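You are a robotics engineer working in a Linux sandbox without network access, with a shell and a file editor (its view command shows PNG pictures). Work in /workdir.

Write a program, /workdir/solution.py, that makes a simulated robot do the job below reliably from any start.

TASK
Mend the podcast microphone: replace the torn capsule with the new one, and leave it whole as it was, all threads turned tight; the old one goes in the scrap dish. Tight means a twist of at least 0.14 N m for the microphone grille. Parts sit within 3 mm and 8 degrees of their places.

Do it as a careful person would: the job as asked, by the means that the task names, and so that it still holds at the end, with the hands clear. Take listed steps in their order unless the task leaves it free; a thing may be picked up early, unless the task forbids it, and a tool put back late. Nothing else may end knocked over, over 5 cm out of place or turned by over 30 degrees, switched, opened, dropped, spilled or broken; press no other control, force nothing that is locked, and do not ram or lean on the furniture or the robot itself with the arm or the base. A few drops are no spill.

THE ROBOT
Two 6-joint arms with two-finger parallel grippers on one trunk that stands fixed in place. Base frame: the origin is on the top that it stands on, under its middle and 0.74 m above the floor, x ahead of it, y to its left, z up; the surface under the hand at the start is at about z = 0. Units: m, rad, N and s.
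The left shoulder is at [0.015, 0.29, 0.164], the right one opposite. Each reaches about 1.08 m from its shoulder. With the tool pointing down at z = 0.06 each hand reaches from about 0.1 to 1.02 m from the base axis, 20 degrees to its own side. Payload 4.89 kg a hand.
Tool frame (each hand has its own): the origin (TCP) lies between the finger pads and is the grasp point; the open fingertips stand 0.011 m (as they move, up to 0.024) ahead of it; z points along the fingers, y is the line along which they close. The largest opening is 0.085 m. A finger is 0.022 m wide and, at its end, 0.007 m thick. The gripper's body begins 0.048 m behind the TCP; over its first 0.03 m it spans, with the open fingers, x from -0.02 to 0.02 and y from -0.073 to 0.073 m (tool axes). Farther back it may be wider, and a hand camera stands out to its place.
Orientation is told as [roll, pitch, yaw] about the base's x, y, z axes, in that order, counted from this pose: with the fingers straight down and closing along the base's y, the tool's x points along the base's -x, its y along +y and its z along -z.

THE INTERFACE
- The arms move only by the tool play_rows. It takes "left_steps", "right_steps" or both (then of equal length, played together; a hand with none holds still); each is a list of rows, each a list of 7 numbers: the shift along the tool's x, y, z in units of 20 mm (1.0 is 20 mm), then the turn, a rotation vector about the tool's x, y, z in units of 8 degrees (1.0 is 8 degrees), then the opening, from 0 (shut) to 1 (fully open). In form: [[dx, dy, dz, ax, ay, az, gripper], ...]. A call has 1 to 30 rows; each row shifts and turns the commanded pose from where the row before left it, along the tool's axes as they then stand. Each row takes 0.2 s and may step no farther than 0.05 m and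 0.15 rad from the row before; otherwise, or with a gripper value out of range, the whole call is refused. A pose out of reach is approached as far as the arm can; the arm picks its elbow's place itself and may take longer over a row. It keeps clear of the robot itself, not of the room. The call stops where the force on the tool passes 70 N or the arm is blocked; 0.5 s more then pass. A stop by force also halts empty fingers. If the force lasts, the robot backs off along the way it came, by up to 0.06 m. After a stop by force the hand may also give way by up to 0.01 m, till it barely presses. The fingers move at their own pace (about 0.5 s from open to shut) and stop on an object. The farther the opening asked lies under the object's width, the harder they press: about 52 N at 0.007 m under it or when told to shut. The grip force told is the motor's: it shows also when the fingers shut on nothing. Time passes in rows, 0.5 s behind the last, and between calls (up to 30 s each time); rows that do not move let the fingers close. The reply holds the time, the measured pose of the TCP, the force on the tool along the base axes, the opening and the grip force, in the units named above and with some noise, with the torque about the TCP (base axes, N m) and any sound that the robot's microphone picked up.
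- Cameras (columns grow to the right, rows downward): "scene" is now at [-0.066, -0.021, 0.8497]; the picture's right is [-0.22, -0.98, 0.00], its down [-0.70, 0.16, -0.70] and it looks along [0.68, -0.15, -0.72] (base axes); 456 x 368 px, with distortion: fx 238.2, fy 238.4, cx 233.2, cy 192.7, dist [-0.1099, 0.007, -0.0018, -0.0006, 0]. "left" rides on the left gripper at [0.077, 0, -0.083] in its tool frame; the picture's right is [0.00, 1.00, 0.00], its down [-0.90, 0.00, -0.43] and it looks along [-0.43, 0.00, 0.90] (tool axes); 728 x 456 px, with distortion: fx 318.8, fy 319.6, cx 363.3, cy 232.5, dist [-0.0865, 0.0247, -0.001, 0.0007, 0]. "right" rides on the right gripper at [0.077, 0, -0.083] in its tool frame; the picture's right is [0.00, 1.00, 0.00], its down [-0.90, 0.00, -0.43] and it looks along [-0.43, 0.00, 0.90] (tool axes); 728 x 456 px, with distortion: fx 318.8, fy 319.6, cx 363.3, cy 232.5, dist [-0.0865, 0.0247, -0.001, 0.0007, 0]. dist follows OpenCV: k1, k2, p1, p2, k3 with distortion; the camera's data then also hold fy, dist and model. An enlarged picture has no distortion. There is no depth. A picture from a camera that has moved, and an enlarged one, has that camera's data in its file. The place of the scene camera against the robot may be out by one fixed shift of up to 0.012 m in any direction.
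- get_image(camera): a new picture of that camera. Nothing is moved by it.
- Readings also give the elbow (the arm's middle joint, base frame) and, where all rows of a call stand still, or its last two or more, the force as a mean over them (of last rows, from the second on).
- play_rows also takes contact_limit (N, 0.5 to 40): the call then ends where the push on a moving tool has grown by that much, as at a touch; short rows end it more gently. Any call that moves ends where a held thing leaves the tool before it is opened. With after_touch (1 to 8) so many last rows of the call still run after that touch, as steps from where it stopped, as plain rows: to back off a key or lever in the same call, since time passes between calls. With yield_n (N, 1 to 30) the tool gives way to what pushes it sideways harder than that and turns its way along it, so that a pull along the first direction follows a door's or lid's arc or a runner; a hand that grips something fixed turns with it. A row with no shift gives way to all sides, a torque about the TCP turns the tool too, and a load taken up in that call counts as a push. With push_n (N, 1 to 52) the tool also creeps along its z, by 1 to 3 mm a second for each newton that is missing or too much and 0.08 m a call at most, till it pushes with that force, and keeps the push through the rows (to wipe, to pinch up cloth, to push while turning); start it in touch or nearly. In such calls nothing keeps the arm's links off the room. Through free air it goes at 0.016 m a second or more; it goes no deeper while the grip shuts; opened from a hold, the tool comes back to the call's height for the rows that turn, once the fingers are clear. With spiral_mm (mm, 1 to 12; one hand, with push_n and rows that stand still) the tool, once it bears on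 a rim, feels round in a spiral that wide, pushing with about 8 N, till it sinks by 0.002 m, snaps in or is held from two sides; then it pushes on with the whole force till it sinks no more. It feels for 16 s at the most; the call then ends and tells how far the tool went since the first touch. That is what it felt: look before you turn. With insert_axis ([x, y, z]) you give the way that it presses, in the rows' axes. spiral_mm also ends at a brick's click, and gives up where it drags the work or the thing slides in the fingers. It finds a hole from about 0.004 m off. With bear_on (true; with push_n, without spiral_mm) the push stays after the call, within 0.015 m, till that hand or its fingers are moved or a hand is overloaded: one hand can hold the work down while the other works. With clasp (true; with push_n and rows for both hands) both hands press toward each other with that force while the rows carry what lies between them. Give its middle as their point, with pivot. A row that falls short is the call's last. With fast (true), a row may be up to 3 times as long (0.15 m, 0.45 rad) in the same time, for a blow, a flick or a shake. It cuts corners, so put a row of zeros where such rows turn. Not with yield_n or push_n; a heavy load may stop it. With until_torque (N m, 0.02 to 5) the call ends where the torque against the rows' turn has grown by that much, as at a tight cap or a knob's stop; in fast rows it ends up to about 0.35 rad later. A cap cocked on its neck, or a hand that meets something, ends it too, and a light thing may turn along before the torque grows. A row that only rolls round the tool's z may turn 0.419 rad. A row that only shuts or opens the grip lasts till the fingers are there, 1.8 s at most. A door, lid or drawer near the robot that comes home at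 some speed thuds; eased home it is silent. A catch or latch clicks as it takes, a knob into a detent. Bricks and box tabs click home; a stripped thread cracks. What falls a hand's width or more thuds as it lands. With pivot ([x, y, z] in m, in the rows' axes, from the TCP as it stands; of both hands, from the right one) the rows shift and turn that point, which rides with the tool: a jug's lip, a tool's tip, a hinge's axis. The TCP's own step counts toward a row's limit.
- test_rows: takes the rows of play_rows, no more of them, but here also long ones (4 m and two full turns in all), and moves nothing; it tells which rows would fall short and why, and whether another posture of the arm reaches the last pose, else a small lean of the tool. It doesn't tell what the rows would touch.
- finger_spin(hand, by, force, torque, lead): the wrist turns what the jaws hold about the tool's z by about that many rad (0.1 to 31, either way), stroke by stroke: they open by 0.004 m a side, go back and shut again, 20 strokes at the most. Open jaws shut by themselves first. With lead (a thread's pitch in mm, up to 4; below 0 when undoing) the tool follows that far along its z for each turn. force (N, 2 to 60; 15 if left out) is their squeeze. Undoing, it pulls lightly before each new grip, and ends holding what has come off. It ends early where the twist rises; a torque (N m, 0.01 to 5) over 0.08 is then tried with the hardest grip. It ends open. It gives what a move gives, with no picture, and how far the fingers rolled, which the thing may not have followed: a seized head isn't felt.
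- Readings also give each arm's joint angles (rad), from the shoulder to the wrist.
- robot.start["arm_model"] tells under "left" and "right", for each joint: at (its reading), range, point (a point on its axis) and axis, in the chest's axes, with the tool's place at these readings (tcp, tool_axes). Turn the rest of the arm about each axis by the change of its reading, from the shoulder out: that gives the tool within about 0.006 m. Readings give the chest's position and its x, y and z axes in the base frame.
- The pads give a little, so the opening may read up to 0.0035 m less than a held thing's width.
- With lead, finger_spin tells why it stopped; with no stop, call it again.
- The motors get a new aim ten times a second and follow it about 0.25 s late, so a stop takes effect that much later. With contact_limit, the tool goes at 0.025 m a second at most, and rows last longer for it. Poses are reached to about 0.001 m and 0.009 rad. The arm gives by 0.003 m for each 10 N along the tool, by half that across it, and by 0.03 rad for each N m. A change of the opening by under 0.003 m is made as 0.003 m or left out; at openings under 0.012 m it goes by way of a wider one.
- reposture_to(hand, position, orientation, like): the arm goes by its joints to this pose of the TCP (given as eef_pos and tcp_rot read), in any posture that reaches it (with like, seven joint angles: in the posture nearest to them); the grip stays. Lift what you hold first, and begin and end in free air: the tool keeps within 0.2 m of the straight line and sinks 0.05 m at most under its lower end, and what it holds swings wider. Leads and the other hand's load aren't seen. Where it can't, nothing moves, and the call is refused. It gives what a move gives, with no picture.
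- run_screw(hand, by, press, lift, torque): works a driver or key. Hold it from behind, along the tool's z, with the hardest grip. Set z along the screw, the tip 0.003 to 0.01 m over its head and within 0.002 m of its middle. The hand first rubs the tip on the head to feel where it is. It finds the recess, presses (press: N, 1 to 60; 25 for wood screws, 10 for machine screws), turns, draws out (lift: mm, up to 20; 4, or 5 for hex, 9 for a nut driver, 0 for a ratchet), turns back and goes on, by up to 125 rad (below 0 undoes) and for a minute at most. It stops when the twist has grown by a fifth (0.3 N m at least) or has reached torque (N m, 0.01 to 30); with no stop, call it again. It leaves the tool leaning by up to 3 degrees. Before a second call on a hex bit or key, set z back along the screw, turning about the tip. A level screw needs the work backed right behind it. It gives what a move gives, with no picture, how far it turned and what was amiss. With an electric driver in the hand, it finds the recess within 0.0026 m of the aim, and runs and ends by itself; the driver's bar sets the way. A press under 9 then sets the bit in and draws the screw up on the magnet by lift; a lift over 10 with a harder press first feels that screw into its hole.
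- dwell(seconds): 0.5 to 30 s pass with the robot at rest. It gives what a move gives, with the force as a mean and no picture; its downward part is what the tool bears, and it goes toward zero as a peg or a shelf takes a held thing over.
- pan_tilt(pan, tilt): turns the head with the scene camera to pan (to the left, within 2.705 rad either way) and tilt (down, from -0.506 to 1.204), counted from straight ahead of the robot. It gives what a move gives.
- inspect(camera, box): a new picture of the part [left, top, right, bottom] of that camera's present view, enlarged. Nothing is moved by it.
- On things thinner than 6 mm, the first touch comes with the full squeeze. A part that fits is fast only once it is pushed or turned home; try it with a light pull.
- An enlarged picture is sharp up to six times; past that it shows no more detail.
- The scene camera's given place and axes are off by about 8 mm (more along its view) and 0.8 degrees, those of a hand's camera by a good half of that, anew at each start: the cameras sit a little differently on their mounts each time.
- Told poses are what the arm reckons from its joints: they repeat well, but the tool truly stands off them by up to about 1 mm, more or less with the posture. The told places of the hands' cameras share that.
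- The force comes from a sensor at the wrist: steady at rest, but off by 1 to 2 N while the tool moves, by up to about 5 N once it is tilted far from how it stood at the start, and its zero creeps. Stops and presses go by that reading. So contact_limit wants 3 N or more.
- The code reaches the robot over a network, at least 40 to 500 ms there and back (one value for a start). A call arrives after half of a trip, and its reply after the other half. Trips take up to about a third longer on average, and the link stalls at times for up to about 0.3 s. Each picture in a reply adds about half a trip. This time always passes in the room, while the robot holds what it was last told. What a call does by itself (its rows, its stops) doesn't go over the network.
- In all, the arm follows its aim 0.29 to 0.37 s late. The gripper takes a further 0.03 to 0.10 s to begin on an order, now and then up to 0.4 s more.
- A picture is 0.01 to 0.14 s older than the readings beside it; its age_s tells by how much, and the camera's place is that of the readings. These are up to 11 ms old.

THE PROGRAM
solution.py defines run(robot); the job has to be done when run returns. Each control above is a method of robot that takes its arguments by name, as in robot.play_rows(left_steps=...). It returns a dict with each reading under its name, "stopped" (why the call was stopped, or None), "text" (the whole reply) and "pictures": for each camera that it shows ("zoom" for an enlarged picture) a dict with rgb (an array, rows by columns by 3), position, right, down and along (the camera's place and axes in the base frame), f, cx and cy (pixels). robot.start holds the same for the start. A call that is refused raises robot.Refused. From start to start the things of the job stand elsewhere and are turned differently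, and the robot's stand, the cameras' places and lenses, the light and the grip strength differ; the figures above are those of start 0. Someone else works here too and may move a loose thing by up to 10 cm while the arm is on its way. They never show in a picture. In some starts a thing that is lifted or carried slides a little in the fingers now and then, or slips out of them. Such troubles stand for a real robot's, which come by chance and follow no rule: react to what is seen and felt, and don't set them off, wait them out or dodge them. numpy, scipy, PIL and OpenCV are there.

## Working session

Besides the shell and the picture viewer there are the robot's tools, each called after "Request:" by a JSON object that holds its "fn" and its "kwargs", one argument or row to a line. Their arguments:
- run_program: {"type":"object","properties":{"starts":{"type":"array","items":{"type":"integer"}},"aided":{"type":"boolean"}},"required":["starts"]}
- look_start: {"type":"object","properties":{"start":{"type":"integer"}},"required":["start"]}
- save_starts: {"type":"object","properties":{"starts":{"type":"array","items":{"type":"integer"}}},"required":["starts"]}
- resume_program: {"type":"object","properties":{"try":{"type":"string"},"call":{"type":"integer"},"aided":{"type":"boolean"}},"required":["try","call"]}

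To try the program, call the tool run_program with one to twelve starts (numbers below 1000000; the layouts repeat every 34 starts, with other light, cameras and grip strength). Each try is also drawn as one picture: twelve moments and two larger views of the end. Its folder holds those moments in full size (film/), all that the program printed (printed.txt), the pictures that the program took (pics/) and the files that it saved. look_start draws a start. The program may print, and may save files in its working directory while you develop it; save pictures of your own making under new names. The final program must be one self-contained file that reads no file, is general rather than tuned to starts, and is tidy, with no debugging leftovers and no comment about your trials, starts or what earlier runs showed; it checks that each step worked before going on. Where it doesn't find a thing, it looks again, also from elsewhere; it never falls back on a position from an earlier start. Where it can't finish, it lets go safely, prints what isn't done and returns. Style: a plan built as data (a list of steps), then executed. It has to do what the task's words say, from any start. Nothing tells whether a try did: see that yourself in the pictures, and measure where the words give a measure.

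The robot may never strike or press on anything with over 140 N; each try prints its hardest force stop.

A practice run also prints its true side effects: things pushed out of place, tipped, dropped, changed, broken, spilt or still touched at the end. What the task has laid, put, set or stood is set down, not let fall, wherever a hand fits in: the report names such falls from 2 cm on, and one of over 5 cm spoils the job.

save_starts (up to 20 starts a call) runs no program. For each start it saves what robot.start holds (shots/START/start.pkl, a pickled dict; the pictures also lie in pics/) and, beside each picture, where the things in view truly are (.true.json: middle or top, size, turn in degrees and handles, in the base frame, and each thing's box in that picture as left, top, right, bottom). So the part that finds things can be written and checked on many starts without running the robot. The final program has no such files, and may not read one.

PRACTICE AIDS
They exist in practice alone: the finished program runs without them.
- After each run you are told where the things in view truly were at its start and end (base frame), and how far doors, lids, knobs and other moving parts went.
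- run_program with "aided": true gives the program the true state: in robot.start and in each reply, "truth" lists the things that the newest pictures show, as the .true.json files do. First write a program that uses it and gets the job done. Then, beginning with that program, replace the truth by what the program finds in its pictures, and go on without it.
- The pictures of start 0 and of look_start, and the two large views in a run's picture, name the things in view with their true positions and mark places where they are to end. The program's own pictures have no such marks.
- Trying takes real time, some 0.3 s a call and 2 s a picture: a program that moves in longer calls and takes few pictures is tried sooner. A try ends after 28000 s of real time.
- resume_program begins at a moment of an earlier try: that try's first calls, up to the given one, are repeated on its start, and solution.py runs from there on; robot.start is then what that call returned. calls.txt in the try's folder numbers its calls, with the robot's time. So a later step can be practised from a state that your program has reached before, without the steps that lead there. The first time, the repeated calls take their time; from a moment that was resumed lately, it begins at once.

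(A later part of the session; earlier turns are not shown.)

```bash
cd /workdir; for s in 6 7; do echo == $s; cat runs/012_start$s/printed.txt | cut -c1-230 | grep -v "^{" | head -70; done; ls runs/012_start6 runs/012_start6/film; head -50 runs/012_start6/calls.txt | cut -c1-200
```

```text
== 6
      truth start 0.0 foam windscreen [0.59, -0.115, 0.164] 90.0 0
      truth start 0.0 new capsule [0.62, 0.085, 0.045] 90.0 0
      truth start 0.0 microphone grille [0.59, -0.115, 0.153] 90.0 0
      truth start 0.0 microphone leaflet [0.194, -0.111, 0.133] 81.0 0
      truth start 0.0 podcast microphone [0.59, -0.115, 0.074] 90.0 0
      truth survey None podcast microphone tray [0.52, -0.115, 0.016] 90.0 0
      truth survey None scrap dish [0.61, -0.315, 0.021] 90.0 0
foam grip 0.053 t23.6 r [0.5901, -0.1151, 0.1703] [0.002, -0.002, -0.002] F [-0.6, 0.1, 1.5] T [-0.04, -0.05, 0.01] w 0.0573 g 19.9  
pull t25.1 r [0.5894, -0.1152, 0.1763] [0.0, -0.002, -0.002] F [-1.5, -1.4, -13.8] T [0.09, -0.07, 0.03] w 0.0575 g 20.6  
pull t26.6 r [0.5894, -0.1152, 0.1914] [0.002, -0.002, -0.002] F [-4.1, -0.1, -11.8] T [-0.07, -0.06, 0.01] w 0.0575 g 21.2  
pull t28.1 r [0.5898, -0.1148, 0.2054] [-0.001, 0.0, -0.002] F [-3.7, -1.8, -11.8] T [-0.09, 0.21, 0.02] w 0.0575 g 20.7  
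pull t29.6 r [0.5897, -0.115, 0.2169] [0.002, -0.002, -0.002] F [-1.7, 0.3, -12.9] T [-0.18, 0.22, 0.01] w 0.0575 g 21.5  
pull t31.1 r [0.5901, -0.1147, 0.2318] [0.002, -0.004, -0.002] F [0.3, 1.2, -0.9] T [-0.18, 0.04, 0.01] w 0.0528 g 1.2  
pull t32.6 r [0.5898, -0.1149, 0.2375] [0.002, -0.002, -0.002] F [-0.3, 0.5, -1.0] T [-0.09, -0.03, -0.02] w 0.0528 g 1.2  
      truth off foam None foam windscreen [0.59, -0.115, 0.239] 90.0 2
      truth off foam None microphone grille [0.587, -0.116, 0.153] 90.0 0
      truth off foam None podcast microphone [0.587, -0.116, 0.074] 90.0 0
parked t43.2 r [0.4603, -0.3949, 0.0509] [0.002, -0.002, -0.002] F [0.0, 0.1, -0.2] T [-0.03, -0.01, 0.01] w 0.0444 g 2.8  stopped in row 4 (right hand): the force on the tool changed by as much as was asked; the 
      truth top grille None foam windscreen [0.46, -0.395, 0.042] 90.0 0
      truth top grille None microphone leaflet [0.225, -0.121, 0.133] 87.0 0
unscrew t61.3 r [0.5868, -0.1157, 0.1653] [-0.002, -0.002, 3.051] F [0.2, 1.2, -7.7] T [-0.1, -0.1, -0.01] w 0.0472 g 24.5  
unscrew t74.4 r [0.5864, -0.1157, 0.1668] [0.0, -0.004, 3.051] F [1.0, 0.0, -5.5] T [-0.02, 0.02, 0.01] w 0.0472 g 24.6  
unscrew t86.4 r [0.5868, -0.1156, 0.1685] [-0.004, 0.0, 3.048] F [0.9, 0.0, -5.6] T [0.03, 0.05, 0.0] w 0.0472 g 24.4  
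unscrew t97.6 r [0.5867, -0.1157, 0.1716] [0.0, -0.003, 3.051] F [-0.7, 0.2, -1.0] T [-0.01, -0.07, 0.0] w 0.0472 g 24.5  
      truth off grille None microphone grille [0.587, -0.116, 0.156] -86.0 0
parked t110.5 r [0.4605, -0.2856, 0.032] [-0.001, -0.002, 0.0] F [-0.4, 0.0, 0.9] T [-0.06, -0.07, 0.02] w 0.0433 g 0.2  stopped in row 5 (right hand): the force on the tool changed by as much as was asked; the 
screen t119.9 r [0.5876, -0.1155, 0.166] [-0.002, 0.002, 0.0] F [-0.5, -0.7, -0.4] T [-0.08, -0.05, 0.0] w 0.0476 g 52.3  
      truth off screen None inner pop screen [0.586, -0.116, 0.153] 92.0 0
      truth off screen None microphone grille [0.587, -0.116, 0.216] -86.0 1
      truth off screen None podcast microphone [0.585, -0.116, 0.074] 90.0 0
parked t128.5 r [0.4601, -0.1845, 0.0527] [-0.002, 0.002, 0.0] F [0.1, 0.0, 0.4] T [-0.02, 0.04, 0.0] w 0.0472 g 51.7  stopped in row 3 (right hand): the force on the tool changed by as much as was asked; the 
      truth top old None microphone grille [0.459, -0.184, 0.043] -86.0 0
hold t140.7 l [0.5857, -0.1158, 0.0847] [0.005, -1.134, -1.576] F [5.6, 2.2, 5.9] T [0.14, 0.4, -1.3] w 0.0463 g 51.5  
Traceback (most recent call last):
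  File "solution.py", line 181, in run
    try: job()
         ~~~^^
  File "solution.py", line 134, in job
    yaw = rad(known['torn capsule']['yaw'] - 90)
              ~~~~~^^^^^^^^^^^^^^^^
KeyError: 'torn capsule'
== 7
      truth start 0.0 foam windscreen [0.59, 0.035, 0.164] 90.0 0
      truth start 0.0 new capsule [0.62, 0.235, 0.045] 90.0 0
      truth start 0.0 microphone grille [0.59, 0.035, 0.153] 90.0 0
      truth start 0.0 scrap dish [0.61, -0.165, 0.021] 90.0 0
      truth start 0.0 podcast microphone [0.59, 0.035, 0.074] 90.0 0
      truth start 0.0 podcast microphone tray [0.52, 0.035, 0.016] 90.0 0
      truth cal None microphone leaflet [0.204, -0.089, 0.133] 98.0 0
foam grip 0.052 t23.6 r [0.5901, 0.0349, 0.1698] [0.0, -0.003, 0.002] F [0.1, 0.3, 1.0] T [0.04, 0.02, -0.02] w 0.0573 g 27.1  
pull t25.2 r [0.5897, 0.0345, 0.176] [-0.002, 0.0, 0.002] F [-3.8, -2.6, -8.3] T [-0.09, 0.04, -0.05] w 0.0575 g 28.7  
pull t26.8 r [0.5899, 0.0352, 0.1875] [0.0, -0.002, 0.002] F [-2.4, -1.4, -13.6] T [-0.06, 0.13, -0.02] w 0.0575 g 28.2  
pull t28.3 r [0.5898, 0.0348, 0.1986] [-0.002, 0.002, 0.002] F [-2.2, -0.8, -14.4] T [-0.06, 0.03, -0.02] w 0.0575 g 28.6  
pull t29.8 r [0.5893, 0.0347, 0.2097] [-0.002, 0.0, 0.002] F [-2.3, -1.9, -11.7] T [-0.09, 0.08, -0.03] w 0.0575 g 28.8  
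pull t32.1 r [0.5903, 0.0348, 0.2247] [0.0, 0.0, 0.002] F [-0.1, -0.2, 0.5] T [0.01, -0.02, -0.01] w 0.052 g 1.2  
pull t34.6 r [0.5902, 0.0345, 0.236] [0.0, 0.0, 0.002] F [-0.1, 0.1, -0.1] T [-0.02, -0.02, -0.01] w 0.0515 g 1.2  
      truth off foam None foam windscreen [0.59, 0.035, 0.24] 90.0 3
      truth off foam None microphone grille [0.586, 0.033, 0.153] 90.0 0
      truth off foam None podcast microphone [0.586, 0.033, 0.074] 90.0 0
parked t45.6 r [0.4604, -0.2456, 0.0492] [0.0, 0.0, 0.002] F [-0.1, 0.5, -0.3] T [-0.09, -0.02, 0.01] w 0.046 g 2.2  stopped in row 4 (right hand): the force on the tool changed by as much as was asked; the 
      truth top grille None foam windscreen [0.46, -0.246, 0.042] 90.0 0
unscrew t63.0 r [0.5861, 0.033, 0.1661] [-0.003, -0.004, 3.053] F [1.4, 3.8, -4.3] T [-0.01, -0.03, -0.02] w 0.0473 g 19.5  
unscrew t74.9 r [0.5859, 0.0329, 0.168] [0.0, -0.002, 3.047] F [1.4, 4.3, -4.3] T [0.04, -0.05, -0.04] w 0.0473 g 21.2  
unscrew t86.3 r [0.586, 0.0328, 0.1696] [-0.002, -0.004, 3.056] F [-2.2, 3.8, -3.7] T [0.0, -0.02, 0.0] w 0.0473 g 21.7  
unscrew t98.2 r [0.5864, 0.0325, 0.1726] [0.0, -0.002, 3.049] F [-0.0, 0.1, -0.8] T [-0.03, 0.02, -0.01] w 0.0473 g 21.4  
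      truth off grille None inner pop screen [0.586, 0.032, 0.153] 90.0 0
      truth off grille None microphone grille [0.587, 0.033, 0.234] 97.0 0
parked t111.3 r [0.4598, -0.1354, 0.0562] [-0.002, -0.002, -0.001] F [-0.2, 0.1, -0.3] T [0.0, -0.02, -0.01] w 0.0473 g 21.2  stopped in row 4 (right hand): the force on the tool changed by as much as was asked; the 
      truth top screen None microphone grille [0.46, -0.136, 0.043] 98.0 0
screen t120.8 r [0.5858, 0.0323, 0.1668] [-0.002, 0.0, -0.002] F [-0.0, -0.1, 0.6] T [0.0, 0.02, 0.0] w 0.0385 g 21.6  
      truth off screen None inner pop screen [0.587, 0.032, 0.213] 90.0 0
      truth off screen None torn capsule [0.586, 0.033, 0.151] 90.0 0
parked t129.9 r [0.4596, -0.0355, 0.0485] [0.002, 0.003, -0.002] F [0.2, 0.3, 1.4] T [-0.04, 0.02, -0.01] w 0.0385 g 21.6  stopped in row 3 (right hand): the force on the tool changed by as much as was asked; the 
      truth top old None inner pop screen [0.46, -0.035, 0.035] 90.0 0
hold t142.4 l [0.5866, 0.0331, 0.0851] [0.004, -1.14, -1.576] F [-5.0, 6.9, 11.3] T [0.39, 0.11, -0.47] w 0.0465 g 55.1  
old t145.8 r [0.5863, 0.0331, 0.1668] [0.0, 0.002, -0.002] F [-0.1, -0.4, 0.7] T [-0.03, -0.02, -0.01] w 0.0288 g 55.8  
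pull t147.3 r [0.5862, 0.0331, 0.1668] [0.0, 0.003, 0.0] F [0.6, 0.5, -7.1] T [-0.02, 0.0, 0.01] w 0.0288 g 55.3  
pull t148.9 r [0.5861, 0.0328, 0.1668] [0.002, 0.003, 0.0] F [0.6, 0.0, -16.8] T [-0.07, 0.07, 0.02] w 0.0288 g 56.1  
HEARD t150.4 r [0.5869, 0.0336, 0.1762] [0.002, 0.002, -0.002] F [-0.2, -0.2, -3.2] T [-0.06, -0.02, -0.01] w 0.0288 g 55.9 pop 
pull t150.4 r [0.5869, 0.0336, 0.1762] [0.002, 0.002, -0.002] F [-0.2, -0.2, -3.2] T [-0.06, -0.02, -0.01] w 0.0288 g 55.9 pop 
      truth held old None torn capsule [0.586, 0.033, 0.184] 90.0 2
      truth dish None torn capsule [0.611, -0.165, 0.124] 90.0 2
parked t167.5 r [0.6115, -0.1644, 0.0519] [0.0, 0.003, -0.002] F [0.2, 0.1, 1.3] T [-0.01, 0.02, 0.01] w 0.0288 g 56.0  stopped in row 3 (right hand): the force on the tool changed by as much as was asked; the 
      truth dish after None torn capsule [0.61, -0.165, 0.036] 90.0 0
STOP t181.6 r [0.6123, 0.2344, 0.0819] [0.004, -0.005, 0.007] F [0.3, 0.5, -0.4] T [-0.1, 0.04, -0.01] w 0.0447 g 0.1  stopped in row 4 (right hand): the arm was blocked (upper arm on something outside); the c
TROUBLE stopped in row 4 (right hand): the arm was blocked (upper arm on something outside); the commanded pose is now the measured one
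runs/012_start6:
calls.txt
film
film.png
pics
printed.txt
shots.pkl
solution.py

runs/012_start6/film:
00_0s.png
01_15s.png
02_25s.png
03_39s.png
04_50s.png
05_61s.png
06_80s.png
07_91s.png
08_103s.png
09_116s.png
10_130s.png
11_141s.png
1 3.6 s play_rows
2 6.3 s play_rows
3 6.5 s get_image
4 8.3 s play_rows
5 8.6 s inspect
6 11.0 s play_rows
7 11.2 s inspect
8 14.7 s play_rows
9 14.9 s inspect
10 17.3 s play_rows
11 19.6 s play_rows
12 19.8 s inspect
13 21.6 s play_rows
14 23.6 s play_rows
15 25.1 s play_rows
16 26.6 s play_rows
17 28.1 s play_rows
18 29.6 s play_rows
19 31.1 s play_rows
20 32.6 s play_rows
21 33.9 s play_rows
22 35.2 s play_rows
23 35.4 s inspect
24 35.7 s get_image
25 38.9 s play_rows
26 41.0 s play_rows
27 43.2 s play_rows
28 44.5 s play_rows
29 46.4 s play_rows
30 49.1 s play_rows
31 49.3 s inspect
32 49.5 s inspect
33 51.4 s play_rows
34 53.7 s play_rows
35 55.0 s play_rows
36 59.8 s play_rows
37 61.3 s play_rows
38 64.1 s play_rows
39 67.8 s play_rows
40 69.0 s play_rows
41 72.8 s play_rows
42 74.4 s play_rows
43 76.2 s play_rows
44 79.8 s play_rows
45 81.1 s play_rows
46 84.9 s play_rows
47 86.4 s play_rows
48 87.5 s play_rows
49 91.1 s play_rows
50 92.4 s play_rows
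```

```bash
cd /workdir; sed -n 50,66p runs/012_start6/calls.txt; python3 dev/mont.py /tmp/m.png 3 runs/012_start6/film/0[0-5]*.png; python3 -c "
import pickle,numpy as np
s=pickle.load(open('shots/0/start.pkl','rb'))
import pprint; pprint.pprint(s['arm_model']['right'],width=200)
print(s.keys())
from PIL import Image; print(Image.open('/tmp/m.png').size)
"; cat dev/mont.py
```

```text
50 92.4 s play_rows
51 96.1 s play_rows
52 97.6 s play_rows
53 99.6 s play_rows
54 102.3 s play_rows
55 102.5 s inspect
56 102.8 s get_image
57 105.5 s play_rows
58 107.6 s play_rows
59 110.5 s play_rows
60 111.8 s play_rows
61 113.9 s play_rows
62 116.2 s play_rows
63 116.5 s inspect
64 116.8 s inspect
65 118.6 s play_rows
66 119.9 s play_rows
{'at': [0.06109, 0.03927, 0.0, 1.51774, 1.55666, 1.57045, 0.06021],
 'axis': [[0.0, 0.0, 1.0], [-0.0611, 0.9981, 0.0], [0.0, 0.0, 0.0], [-0.0611, 0.9981, 0.0], [0.0611, -0.9981, 0.0], [-0.9981, -0.0611, 0.0004], [-0.0004, 0.0003, -1.0]],
 'point': [[0.06, -0.42, 0.0], [0.0516, -0.2823, 0.0], [0.0516, -0.2823, 0.0], [0.0762, -0.412, 0.4247], [0.4675, -0.3881, 0.4301], [0.4597, -0.2613, 0.4301], [0.5595, -0.2551, 0.33]],
 'range': [[-2.96706, 2.96706], [-1.65806, 1.95477], [0.0, 0.0], [0.03491, 2.86234], [-1.15192, 4.76475], [-2.96706, 2.96706], [-3.05433, 3.05433]],
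 'slides': [False, False, False, False, False, False, False],
 'tcp': [0.5594, -0.2551, 0.188],
 'tool_axes': [[-1.0, -0.0009, 0.0004], [-0.0009, 1.0, 0.0003], [-0.0004, 0.0003, -1.0]]}
dict_keys(['stopped', 'text', 'time', 'left_eef_pos', 'left_tcp_rot', 'left_contact_force', 'left_torque', 'left_gripper_width', 'left_gripper_force', 'left_joint angles', 'left_elbow', 'right_eef_pos', 'right_tcp_rot', 'right_contact_force', 'right_torque', 'right_gripper_width', 'right_gripper_force', 'right_joint angles', 'right_elbow', 'chest position', 'chest axes', 'head pan, tilt', 'pictures', 'arm_model'])
(1920, 800)
import sys
from PIL import Image, ImageDraw
# usage: mont.py out cols [r] files...
out, cols = sys.argv[1], int(sys.argv[2]); fs = sys.argv[3:]
rot = False; sc = 1.0
while fs and (fs[0] == 'r' or fs[0].startswith('s=')):
    if fs[0] == 'r': rot = True
    else: sc = float(fs[0][2:])
    fs = fs[1:]
ims = [Image.open(f).convert('RGB') for f in fs]
if rot: ims = [i.rotate(180) for i in ims]
if sc != 1: ims = [i.resize((int(i.width*sc), int(i.height*sc)), Image.LANCZOS) for i in ims]
W = max(i.width for i in ims); H = max(i.height for i in ims)
im = Image.new('RGB', (W * cols, H * ((len(ims) + cols - 1) // cols)))
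for k, i in enumerate(ims):
    im.paste(i, (W * (k % cols), H * (k // cols)))
    ImageDraw.Draw(im).text((W * (k % cols) + 3, H * (k // cols) + 3), '/'.join(fs[k].split('/')[-3::2]), fill=(255, 255, 0))
im.save(out)
```

View /tmp/m.png

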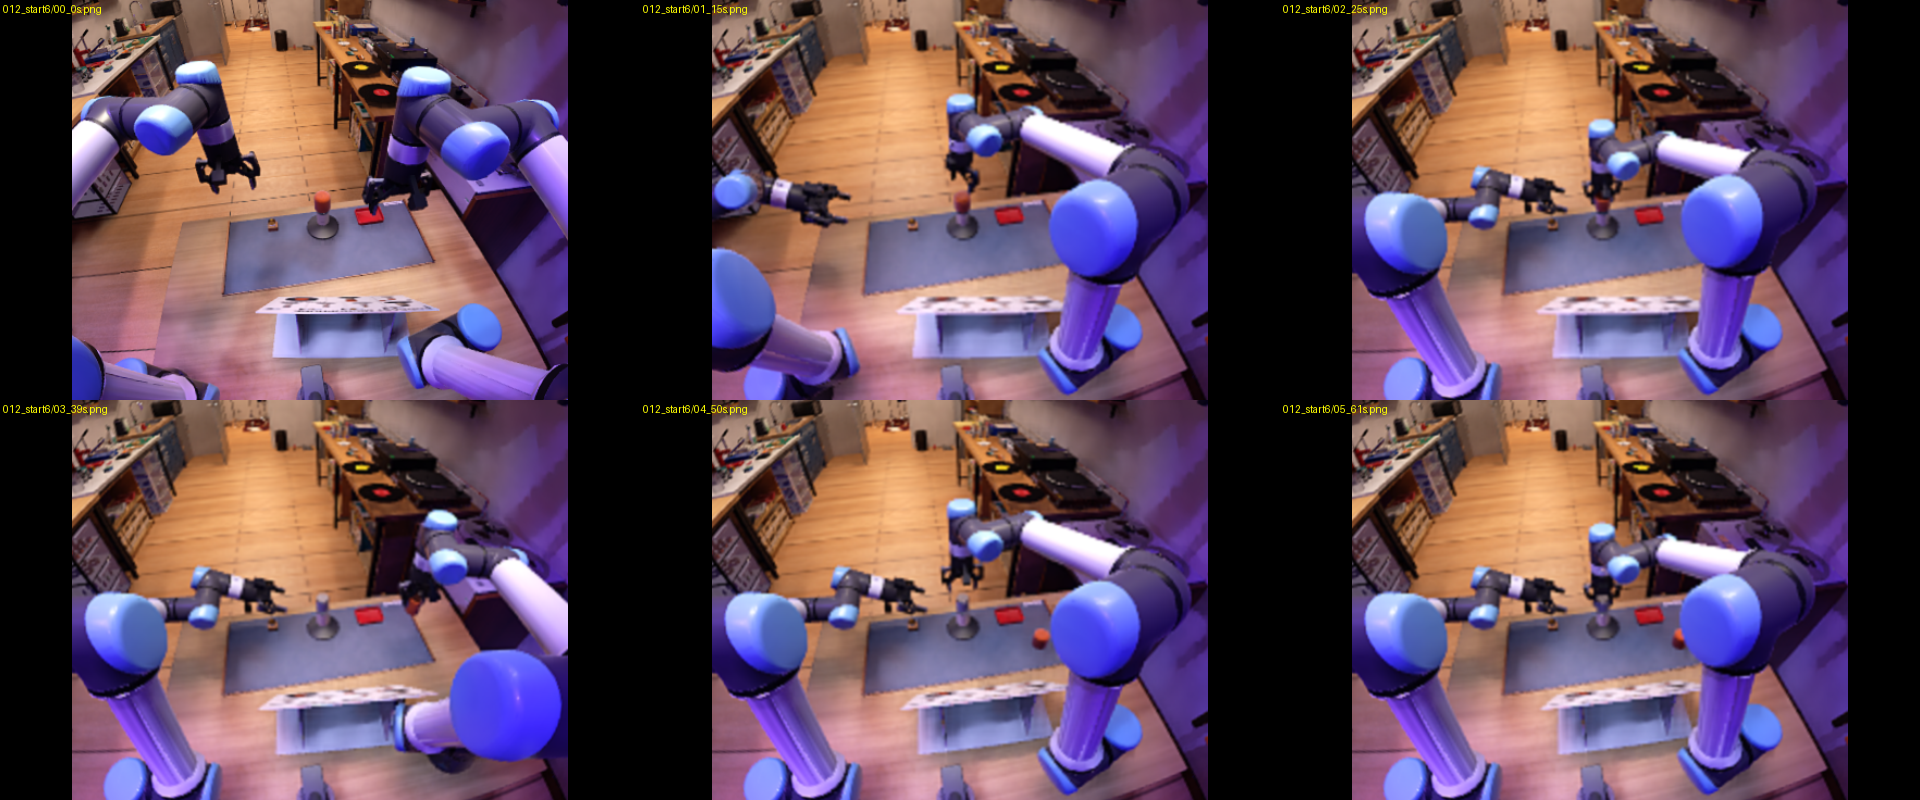

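```bash
cd /workdir; cat > dev/kin.py <<'EOF'
import pickle, json, glob, numpy as np
from scipy.spatial.transform import Rotation
from scipy.optimize import least_squares
DOWN = np.diag([-1.0, 1.0, -1.0])
def pose(yaw=0.0, pitch=0.0, roll=0.0): return Rotation.from_euler('xyz', [roll, pitch, yaw]).as_matrix() @ DOWN
def layout(n):
    s = pickle.load(open(f'/workdir/shots/{n}/start.pkl', 'rb')); T = {}
    for f in glob.glob(f'/workdir/shots/{n}/pics/*.true.json'):
        j = json.load(open(f)); j = j if isinstance(j, list) else j.get('things', j)
        for t in j: T[t['name']] = t
    return s, T
class Kin:
    def __init__(s, st, side):
        m = st['arm_model'][side]; s.at = np.array(m['at']); s.ax = np.array(m['axis']); s.pt = np.array(m['point']); s.tcp = np.array(m['tcp']); s.R0 = np.array(m['tool_axes']).T
        s.c = np.array(st['chest position']); s.side = side
    def fk(s, q):
        R, t = np.eye(3), np.zeros(3); pts = []; axs = []
        for i in range(7):
            pts.append(R @ s.pt[i] + t + s.c); axs.append(R @ s.ax[i])
            Q = Rotation.from_rotvec(s.ax[i] * (q[i] - s.at[i])).as_matrix()
            t = t + R @ (s.pt[i] - Q @ s.pt[i]); R = R @ Q
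        return R @ s.tcp + t + s.c, R @ s.R0, np.array(pts), np.array(axs)
    def ik(s, p, R, q0=None):
        q0 = s.at if q0 is None else q0
        def f(q):
            a, B, _, _ = s.fk(q); return np.r_[a - p, 0.3 * Rotation.from_matrix(B @ R.T).as_rotvec(), 1e-4 * (q - q0)]
        r = least_squares(f, q0); return r.x
    def balls(s, q):
        _, _, P, A = s.fk(q); n = (P[1] - P[0]); n /= np.linalg.norm(n)
        house = [P[0] + n * d for d in np.linspace(0, 0.15, 6)]
        elbow_in = P[3] + n * ((P[1] - P[3]) @ n)
        upper = list(np.linspace(P[1], elbow_in, 12))
        return np.array(house), np.array(upper)
def clearance(balls, leaf, r=0.06):
    c = np.array(leaf['centre']); sz = np.array(leaf['size']); a = np.radians(leaf['yaw'])
    d = (balls - c) @ Rotation.from_euler('z', a).as_matrix()
    return (np.linalg.norm(np.maximum(np.abs(d) - sz / 2, 0), axis=1) - r).min()
if __name__ == '__main__':
    for n in range(34):
        s, T = layout(n); l = T.get('microphone leaflet'); m = T.get('podcast microphone') or T.get('foam windscreen')
        out = [n, m['centre'][:2], l and (l['centre'], l['size'], l['yaw']), np.round(s['chest position'], 3).tolist()]
        for side in ('right', 'left'):
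            k = Kin(s, side); out += [round(k.at[0], 2), l and round(clearance(k.balls(k.at)[0], l), 3)]
        print(*out)
EOF
python3 dev/kin.py; ls shots/0/pics; head -c 900 shots/0/pics/*scene.true.json
```

```text
0 [0.59, -0.065] None [-0.0, 0.0, 0.164] 0.06 None 0.33 None
1 [0.59, -0.015] ([0.223, -0.093, 0.133], [0.42, 0.193, 0.265], 90.0) [-0.0, -0.0, 0.164] 0.13 0.022 0.2 0.123
2 [0.59, -0.015] ([0.205, -0.073, 0.133], [0.42, 0.193, 0.265], 99.0) [-0.0, 0.0, 0.164] 0.29 0.055 0.13 0.097
3 [0.59, -0.015] None [-0.0, 0.0, 0.164] 0.1 None 0.1 None
4 [0.59, -0.015] None [0.0, -0.0, 0.164] 0.05 None 0.12 None
5 [0.59, -0.015] None [0.0, -0.0, 0.164] 0.07 None 0.11 None
6 [0.59, -0.115] ([0.194, -0.111, 0.133], [0.42, 0.193, 0.265], 81.0) [-0.0, -0.0, 0.164] 0.19 -0.031 0.35 0.148
7 [0.59, 0.035] None [0.0, -0.0, 0.164] 0.21 None 0.0 None
8 [0.59, -0.015] None [-0.0, 0.0, 0.164] -0.01 None 0.24 None
9 [0.59, -0.015] None [0.0, 0.0, 0.164] 0.04 None 0.12 None
10 [0.59, -0.015] None [-0.0, -0.0, 0.164] 0.03 None 0.15 None
11 [0.59, 0.035] None [0.0, -0.0, 0.164] 0.19 None 0.13 None
12 [0.59, 0.035] None [-0.0, 0.0, 0.164] 0.23 None 0.15 None
13 [0.59, -0.015] None [-0.0, 0.0, 0.164] 0.14 None 0.19 None
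14 [0.54, -0.065] ([0.175, -0.01, 0.133], [0.42, 0.193, 0.265], 93.0) [-0.0, -0.0, 0.164] -0.05 -0.009 0.36 0.044
15 [0.59, -0.015] None [0.0, -0.0, 0.164] 0.15 None 0.14 None
16 [0.59, -0.065] ([0.194, -0.138, 0.133], [0.42, 0.193, 0.265], 89.0) [-0.0, 0.0, 0.164] 0.07 -0.019 0.38 0.169
17 [0.54, -0.065] ([0.178, -0.096, 0.133], [0.42, 0.193, 0.265], 86.0) [-0.0, 0.0, 0.164] 0.15 -0.035 0.28 0.114
18 [0.59, -0.065] None [-0.0, -0.0, 0.164] -0.04 None 0.36 None
19 [0.59, -0.015] None [-0.0, 0.0, 0.164] 0.12 None 0.09 None
20 [0.54, -0.065] None [-0.0, 0.0, 0.164] 0.0 None 0.18 None
21 [0.59, -0.015] None [0.0, -0.0, 0.164] 0.11 None 0.18 None
22 [0.59, -0.015] None [0.0, 0.0, 0.164] 0.11 None 0.17 None
23 [0.59, -0.065] ([0.182, -0.11, 0.133], [0.42, 0.193, 0.265], 83.0) [-0.0, 0.0, 0.164] 0.25 -0.029 0.35 0.138
24 [0.54, -0.065] ([0.182, 0.019, 0.133], [0.42, 0.193, 0.265], 91.0) [-0.0, 0.0, 0.164] -0.07 0.02 0.33 0.028
25 [0.59, 0.035] None [-0.0, -0.0, 0.164] 0.26 None 0.03 None
26 [0.59, -0.015] ([0.217, -0.106, 0.133], [0.42, 0.193, 0.265], 93.0) [0.0, -0.0, 0.164] 0.05 0.016 -0.01 0.118
27 [0.59, -0.115] ([0.197, -0.125, 0.133], [0.42, 0.193, 0.265], 99.0) [-0.0, -0.0, 0.164] -0.17 -0.023 0.43 0.168
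28 [0.59, -0.065] ([0.192, -0.129, 0.133], [0.42, 0.193, 0.265], 98.0) [0.0, -0.0, 0.164] 0.03 -0.002 0.22 0.151
29 [0.59, -0.015] ([0.197, -0.129, 0.133], [0.42, 0.193, 0.265], 86.0) [-0.0, -0.0, 0.164] 0.1 -0.025 0.11 0.138
30 [0.59, -0.015] ([0.199, -0.065, 0.133], [0.42, 0.193, 0.265], 97.0) [-0.0, -0.0, 0.164] 0.27 0.042 0.23 0.091
31 [0.59, -0.115] ([0.239, -0.202, 0.133], [0.42, 0.193, 0.265], 91.0) [-0.0, -0.0, 0.164] -0.05 0.016 0.37 0.245
32 [0.59, -0.015] ([0.211, -0.138, 0.133], [0.42, 0.193, 0.265], 88.0) [-0.0, -0.0, 0.164] -0.02 -0.014 0.25 0.163
33 [0.59, -0.015] None [-0.0, -0.0, 0.164] 0.06 None 0.12 None
000_left.json
000_left.png
000_left.true.json
000_right.json
000_right.png
000_right.true.json
000_scene.json
000_scene.png
000_scene.true.json
{"time_s": 0.0, "things": [{"name": "foam windscreen", "centre": [0.59, -0.065, 0.164], "size": [0.06, 0.06, 0.064], "yaw": 90.0, "tilt": 0, "foot_top_z": [0.132, 0.196], "box": [203, 187, 219, 207]}, {"name": "new capsule", "centre": [0.62, 0.135, 0.045], "size": [0.029, 0.012, 0.043], "yaw": 90.0, "tilt": 0, "foot_top_z": [0.023, 0.066], "box": [164, 215, 171, 221]}, {"name": "microphone grille", "centre": [0.59, -0.065, 0.153], "size": [0.048, 0.048, 0.066], "yaw": 90.0, "tilt": 0, "foot_top_z": [0.12, 0.186]}, {"name": "scrap dish", "top": [0.61, -0.265, 0.014], "size": [0.102, 0.072], "yaw": 90.0}, {"name": "scrap dish", "centre": [0.61, -0.265, 0.021], "size": [0.11, 0.08, 0.022], "yaw": 90.0, "tilt": 0, "foot_top_z": [0.01, 0.032], "box": [242, 198, 270, 217]}, {"name": "podcast microphone", "centre": [0.59, -0.065, 0.074], "size": [0.13, 0.13, 0.128], "yaw": 90.0, "tilt": 0, "foo
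```

```bash
cd /workdir; cat > dev/data.py <<'EOF'
import pickle, cv2, numpy as np
def load(run):
    S = pickle.load(open(f'/workdir/runs/{run}/shots.pkl', 'rb'))
    for s in S:
        if s['pic']['rgb'].ndim < 3: s['pic']['rgb'] = cv2.imdecode(s['pic']['rgb'], 1)
    return S
def sheet(items, out, cols=4, w=480, h=300, rot=True):
    rows = (len(items) + cols - 1) // cols; im = np.zeros((rows * h, cols * w, 3), np.uint8)
    for k, (tag, rgb) in enumerate(items):
        f = min(w / rgb.shape[1], h / rgb.shape[0]); r = cv2.resize(rgb, None, fx=f, fy=f, interpolation=cv2.INTER_AREA)[:h, :w]
        if rot: r = np.ascontiguousarray(r[::-1, ::-1])
        cv2.putText(r, tag, (3, 14), 0, 0.45, (255, 255, 0), 1)
        y, x = k // cols * h, k % cols * w; im[y:y + r.shape[0], x:x + r.shape[1]] = r
    cv2.imwrite(out, im[..., ::-1])
EOF
python3 - <<'EOF'
import sys; sys.path.insert(0,'/workdir/dev')
from data import *
S=load('012_start2')
for i,s in enumerate(S): print(i,s['tag'],s['side'][0],s['pic']['rgb'].shape[:2],round(s['pic']['f']), end=' | ')
print({k:v for k,v in S[1]['pic'].items() if k!='rgb'})
print({k:v for k,v in S[0]['pic'].items() if k!='rgb'})
sheet([(f"{i} {s['tag']}",s['pic']['rgb']) for i,s in enumerate(S[:20])],'/tmp/a.png')
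sheet([(f"{i+20} {s['tag']}",s['pic']['rgb']) for i,s in enumerate(S[20:])],'/tmp/b.png',cols=5,w=400,h=250)
EOF
```

```text
0 survey r (456, 728) 319 | 1 cal r (453, 728) 631 | 2 cal r (453, 728) 632 | 3 cal r (453, 728) 631 | 4 side whole l (453, 728) 547 | 5 off foam l (453, 728) 907 | 6 held foam r (456, 728) 319 | 7 top grille r (453, 728) 606 | 8 side grille0 l (453, 728) 1257 | 9 off grille l (453, 728) 908 | 10 held grille r (456, 728) 319 | 11 top screen r (453, 728) 576 | 12 side screen0 l (453, 728) 1257 | 13 off screen l (453, 728) 1112 | 14 held screen r (456, 728) 319 | 15 top old r (453, 728) 690 | 16 side old0 l (453, 728) 1616 | 17 top held r (453, 728) 1005 | 18 held old r (456, 728) 319 | 19 dish r (456, 728) 319 | 20 dish after r (456, 728) 319 | 21 top empty r (453, 728) 628 | 22 slot r (453, 728) 1368 | 23 fetch new capsule r (456, 728) 319 | 24 fetchzoom new capsule r (453, 728) 1430 | 25 carry new capsule r (456, 728) 319 | 26 side new capsule l (453, 728) 2266 | 27 own new capsule r (453, 728) 778 | 28 side new0 l (453, 728) 1624 | 29 top new r (453, 728) 718 | 30 fetch inner pop screen r (456, 728) 319 | 31 fetchzoom inner pop screen r (453, 728) 1050 | 32 carry inner pop screen r (456, 728) 319 | 33 side inner pop screen l (453, 728) 1399 | 34 own inner pop screen r (453, 728) 543 | 35 side screen1 l (453, 728) 1256 | 36 fetch microphone grille r (456, 728) 319 | 37 fetchzoom microphone grille r (453, 728) 834 | 38 carry microphone grille r (456, 728) 319 | 39 side microphone grille l (453, 728) 1231 | 40 own microphone grille r (453, 728) 519 | 41 side grille on l (453, 728) 1618 | 42 side grille seated l (453, 728) 1618 | 43 side grille1 l (453, 728) 1256 | 44 fetch foam windscreen r (456, 728) 319 | 45 fetchzoom foam windscreen r (453, 728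) 735 | 46 carry foam windscreen r (456, 728) 319 | 47 side foam windscreen l (453, 728) 1101 | 48 own foam windscreen r (453, 728) 458 | 49 side whole1 l (453, 728) 930 | 50 side whole2 l (453, 728) 930 | {'position': array([ 0.5133, -0.0153,  0.3335]), 'right': array([ 1.1e-03,  1.0e+00, -2.0e-04]), 'down': array([ 9.019e-01, -9.000e-04,  4.319e-01]), 'along': array([ 4.319e-01, -6.000e-04, -9.019e-01]), 'f': 630.6, 'cx': 367.3, 'cy': 282.4, 'age_s': 0.023}
{'position': array([ 0.5132, -0.0154,  0.4134]), 'right': array([ 0.001,  1.   , -0.   ]), 'down': array([ 9.020e-01, -9.000e-04,  4.318e-01]), 'along': array([ 4.318e-01, -5.000e-04, -9.020e-01]), 'f': 318.8, 'cx': 363.3, 'cy': 232.5, 'fy': 319.6, 'dist': array([-0.0865,  0.0247, -0.001 ,  0.0007,  0.    ]), 'model': 'radial', 'age_s': 0.036}
```

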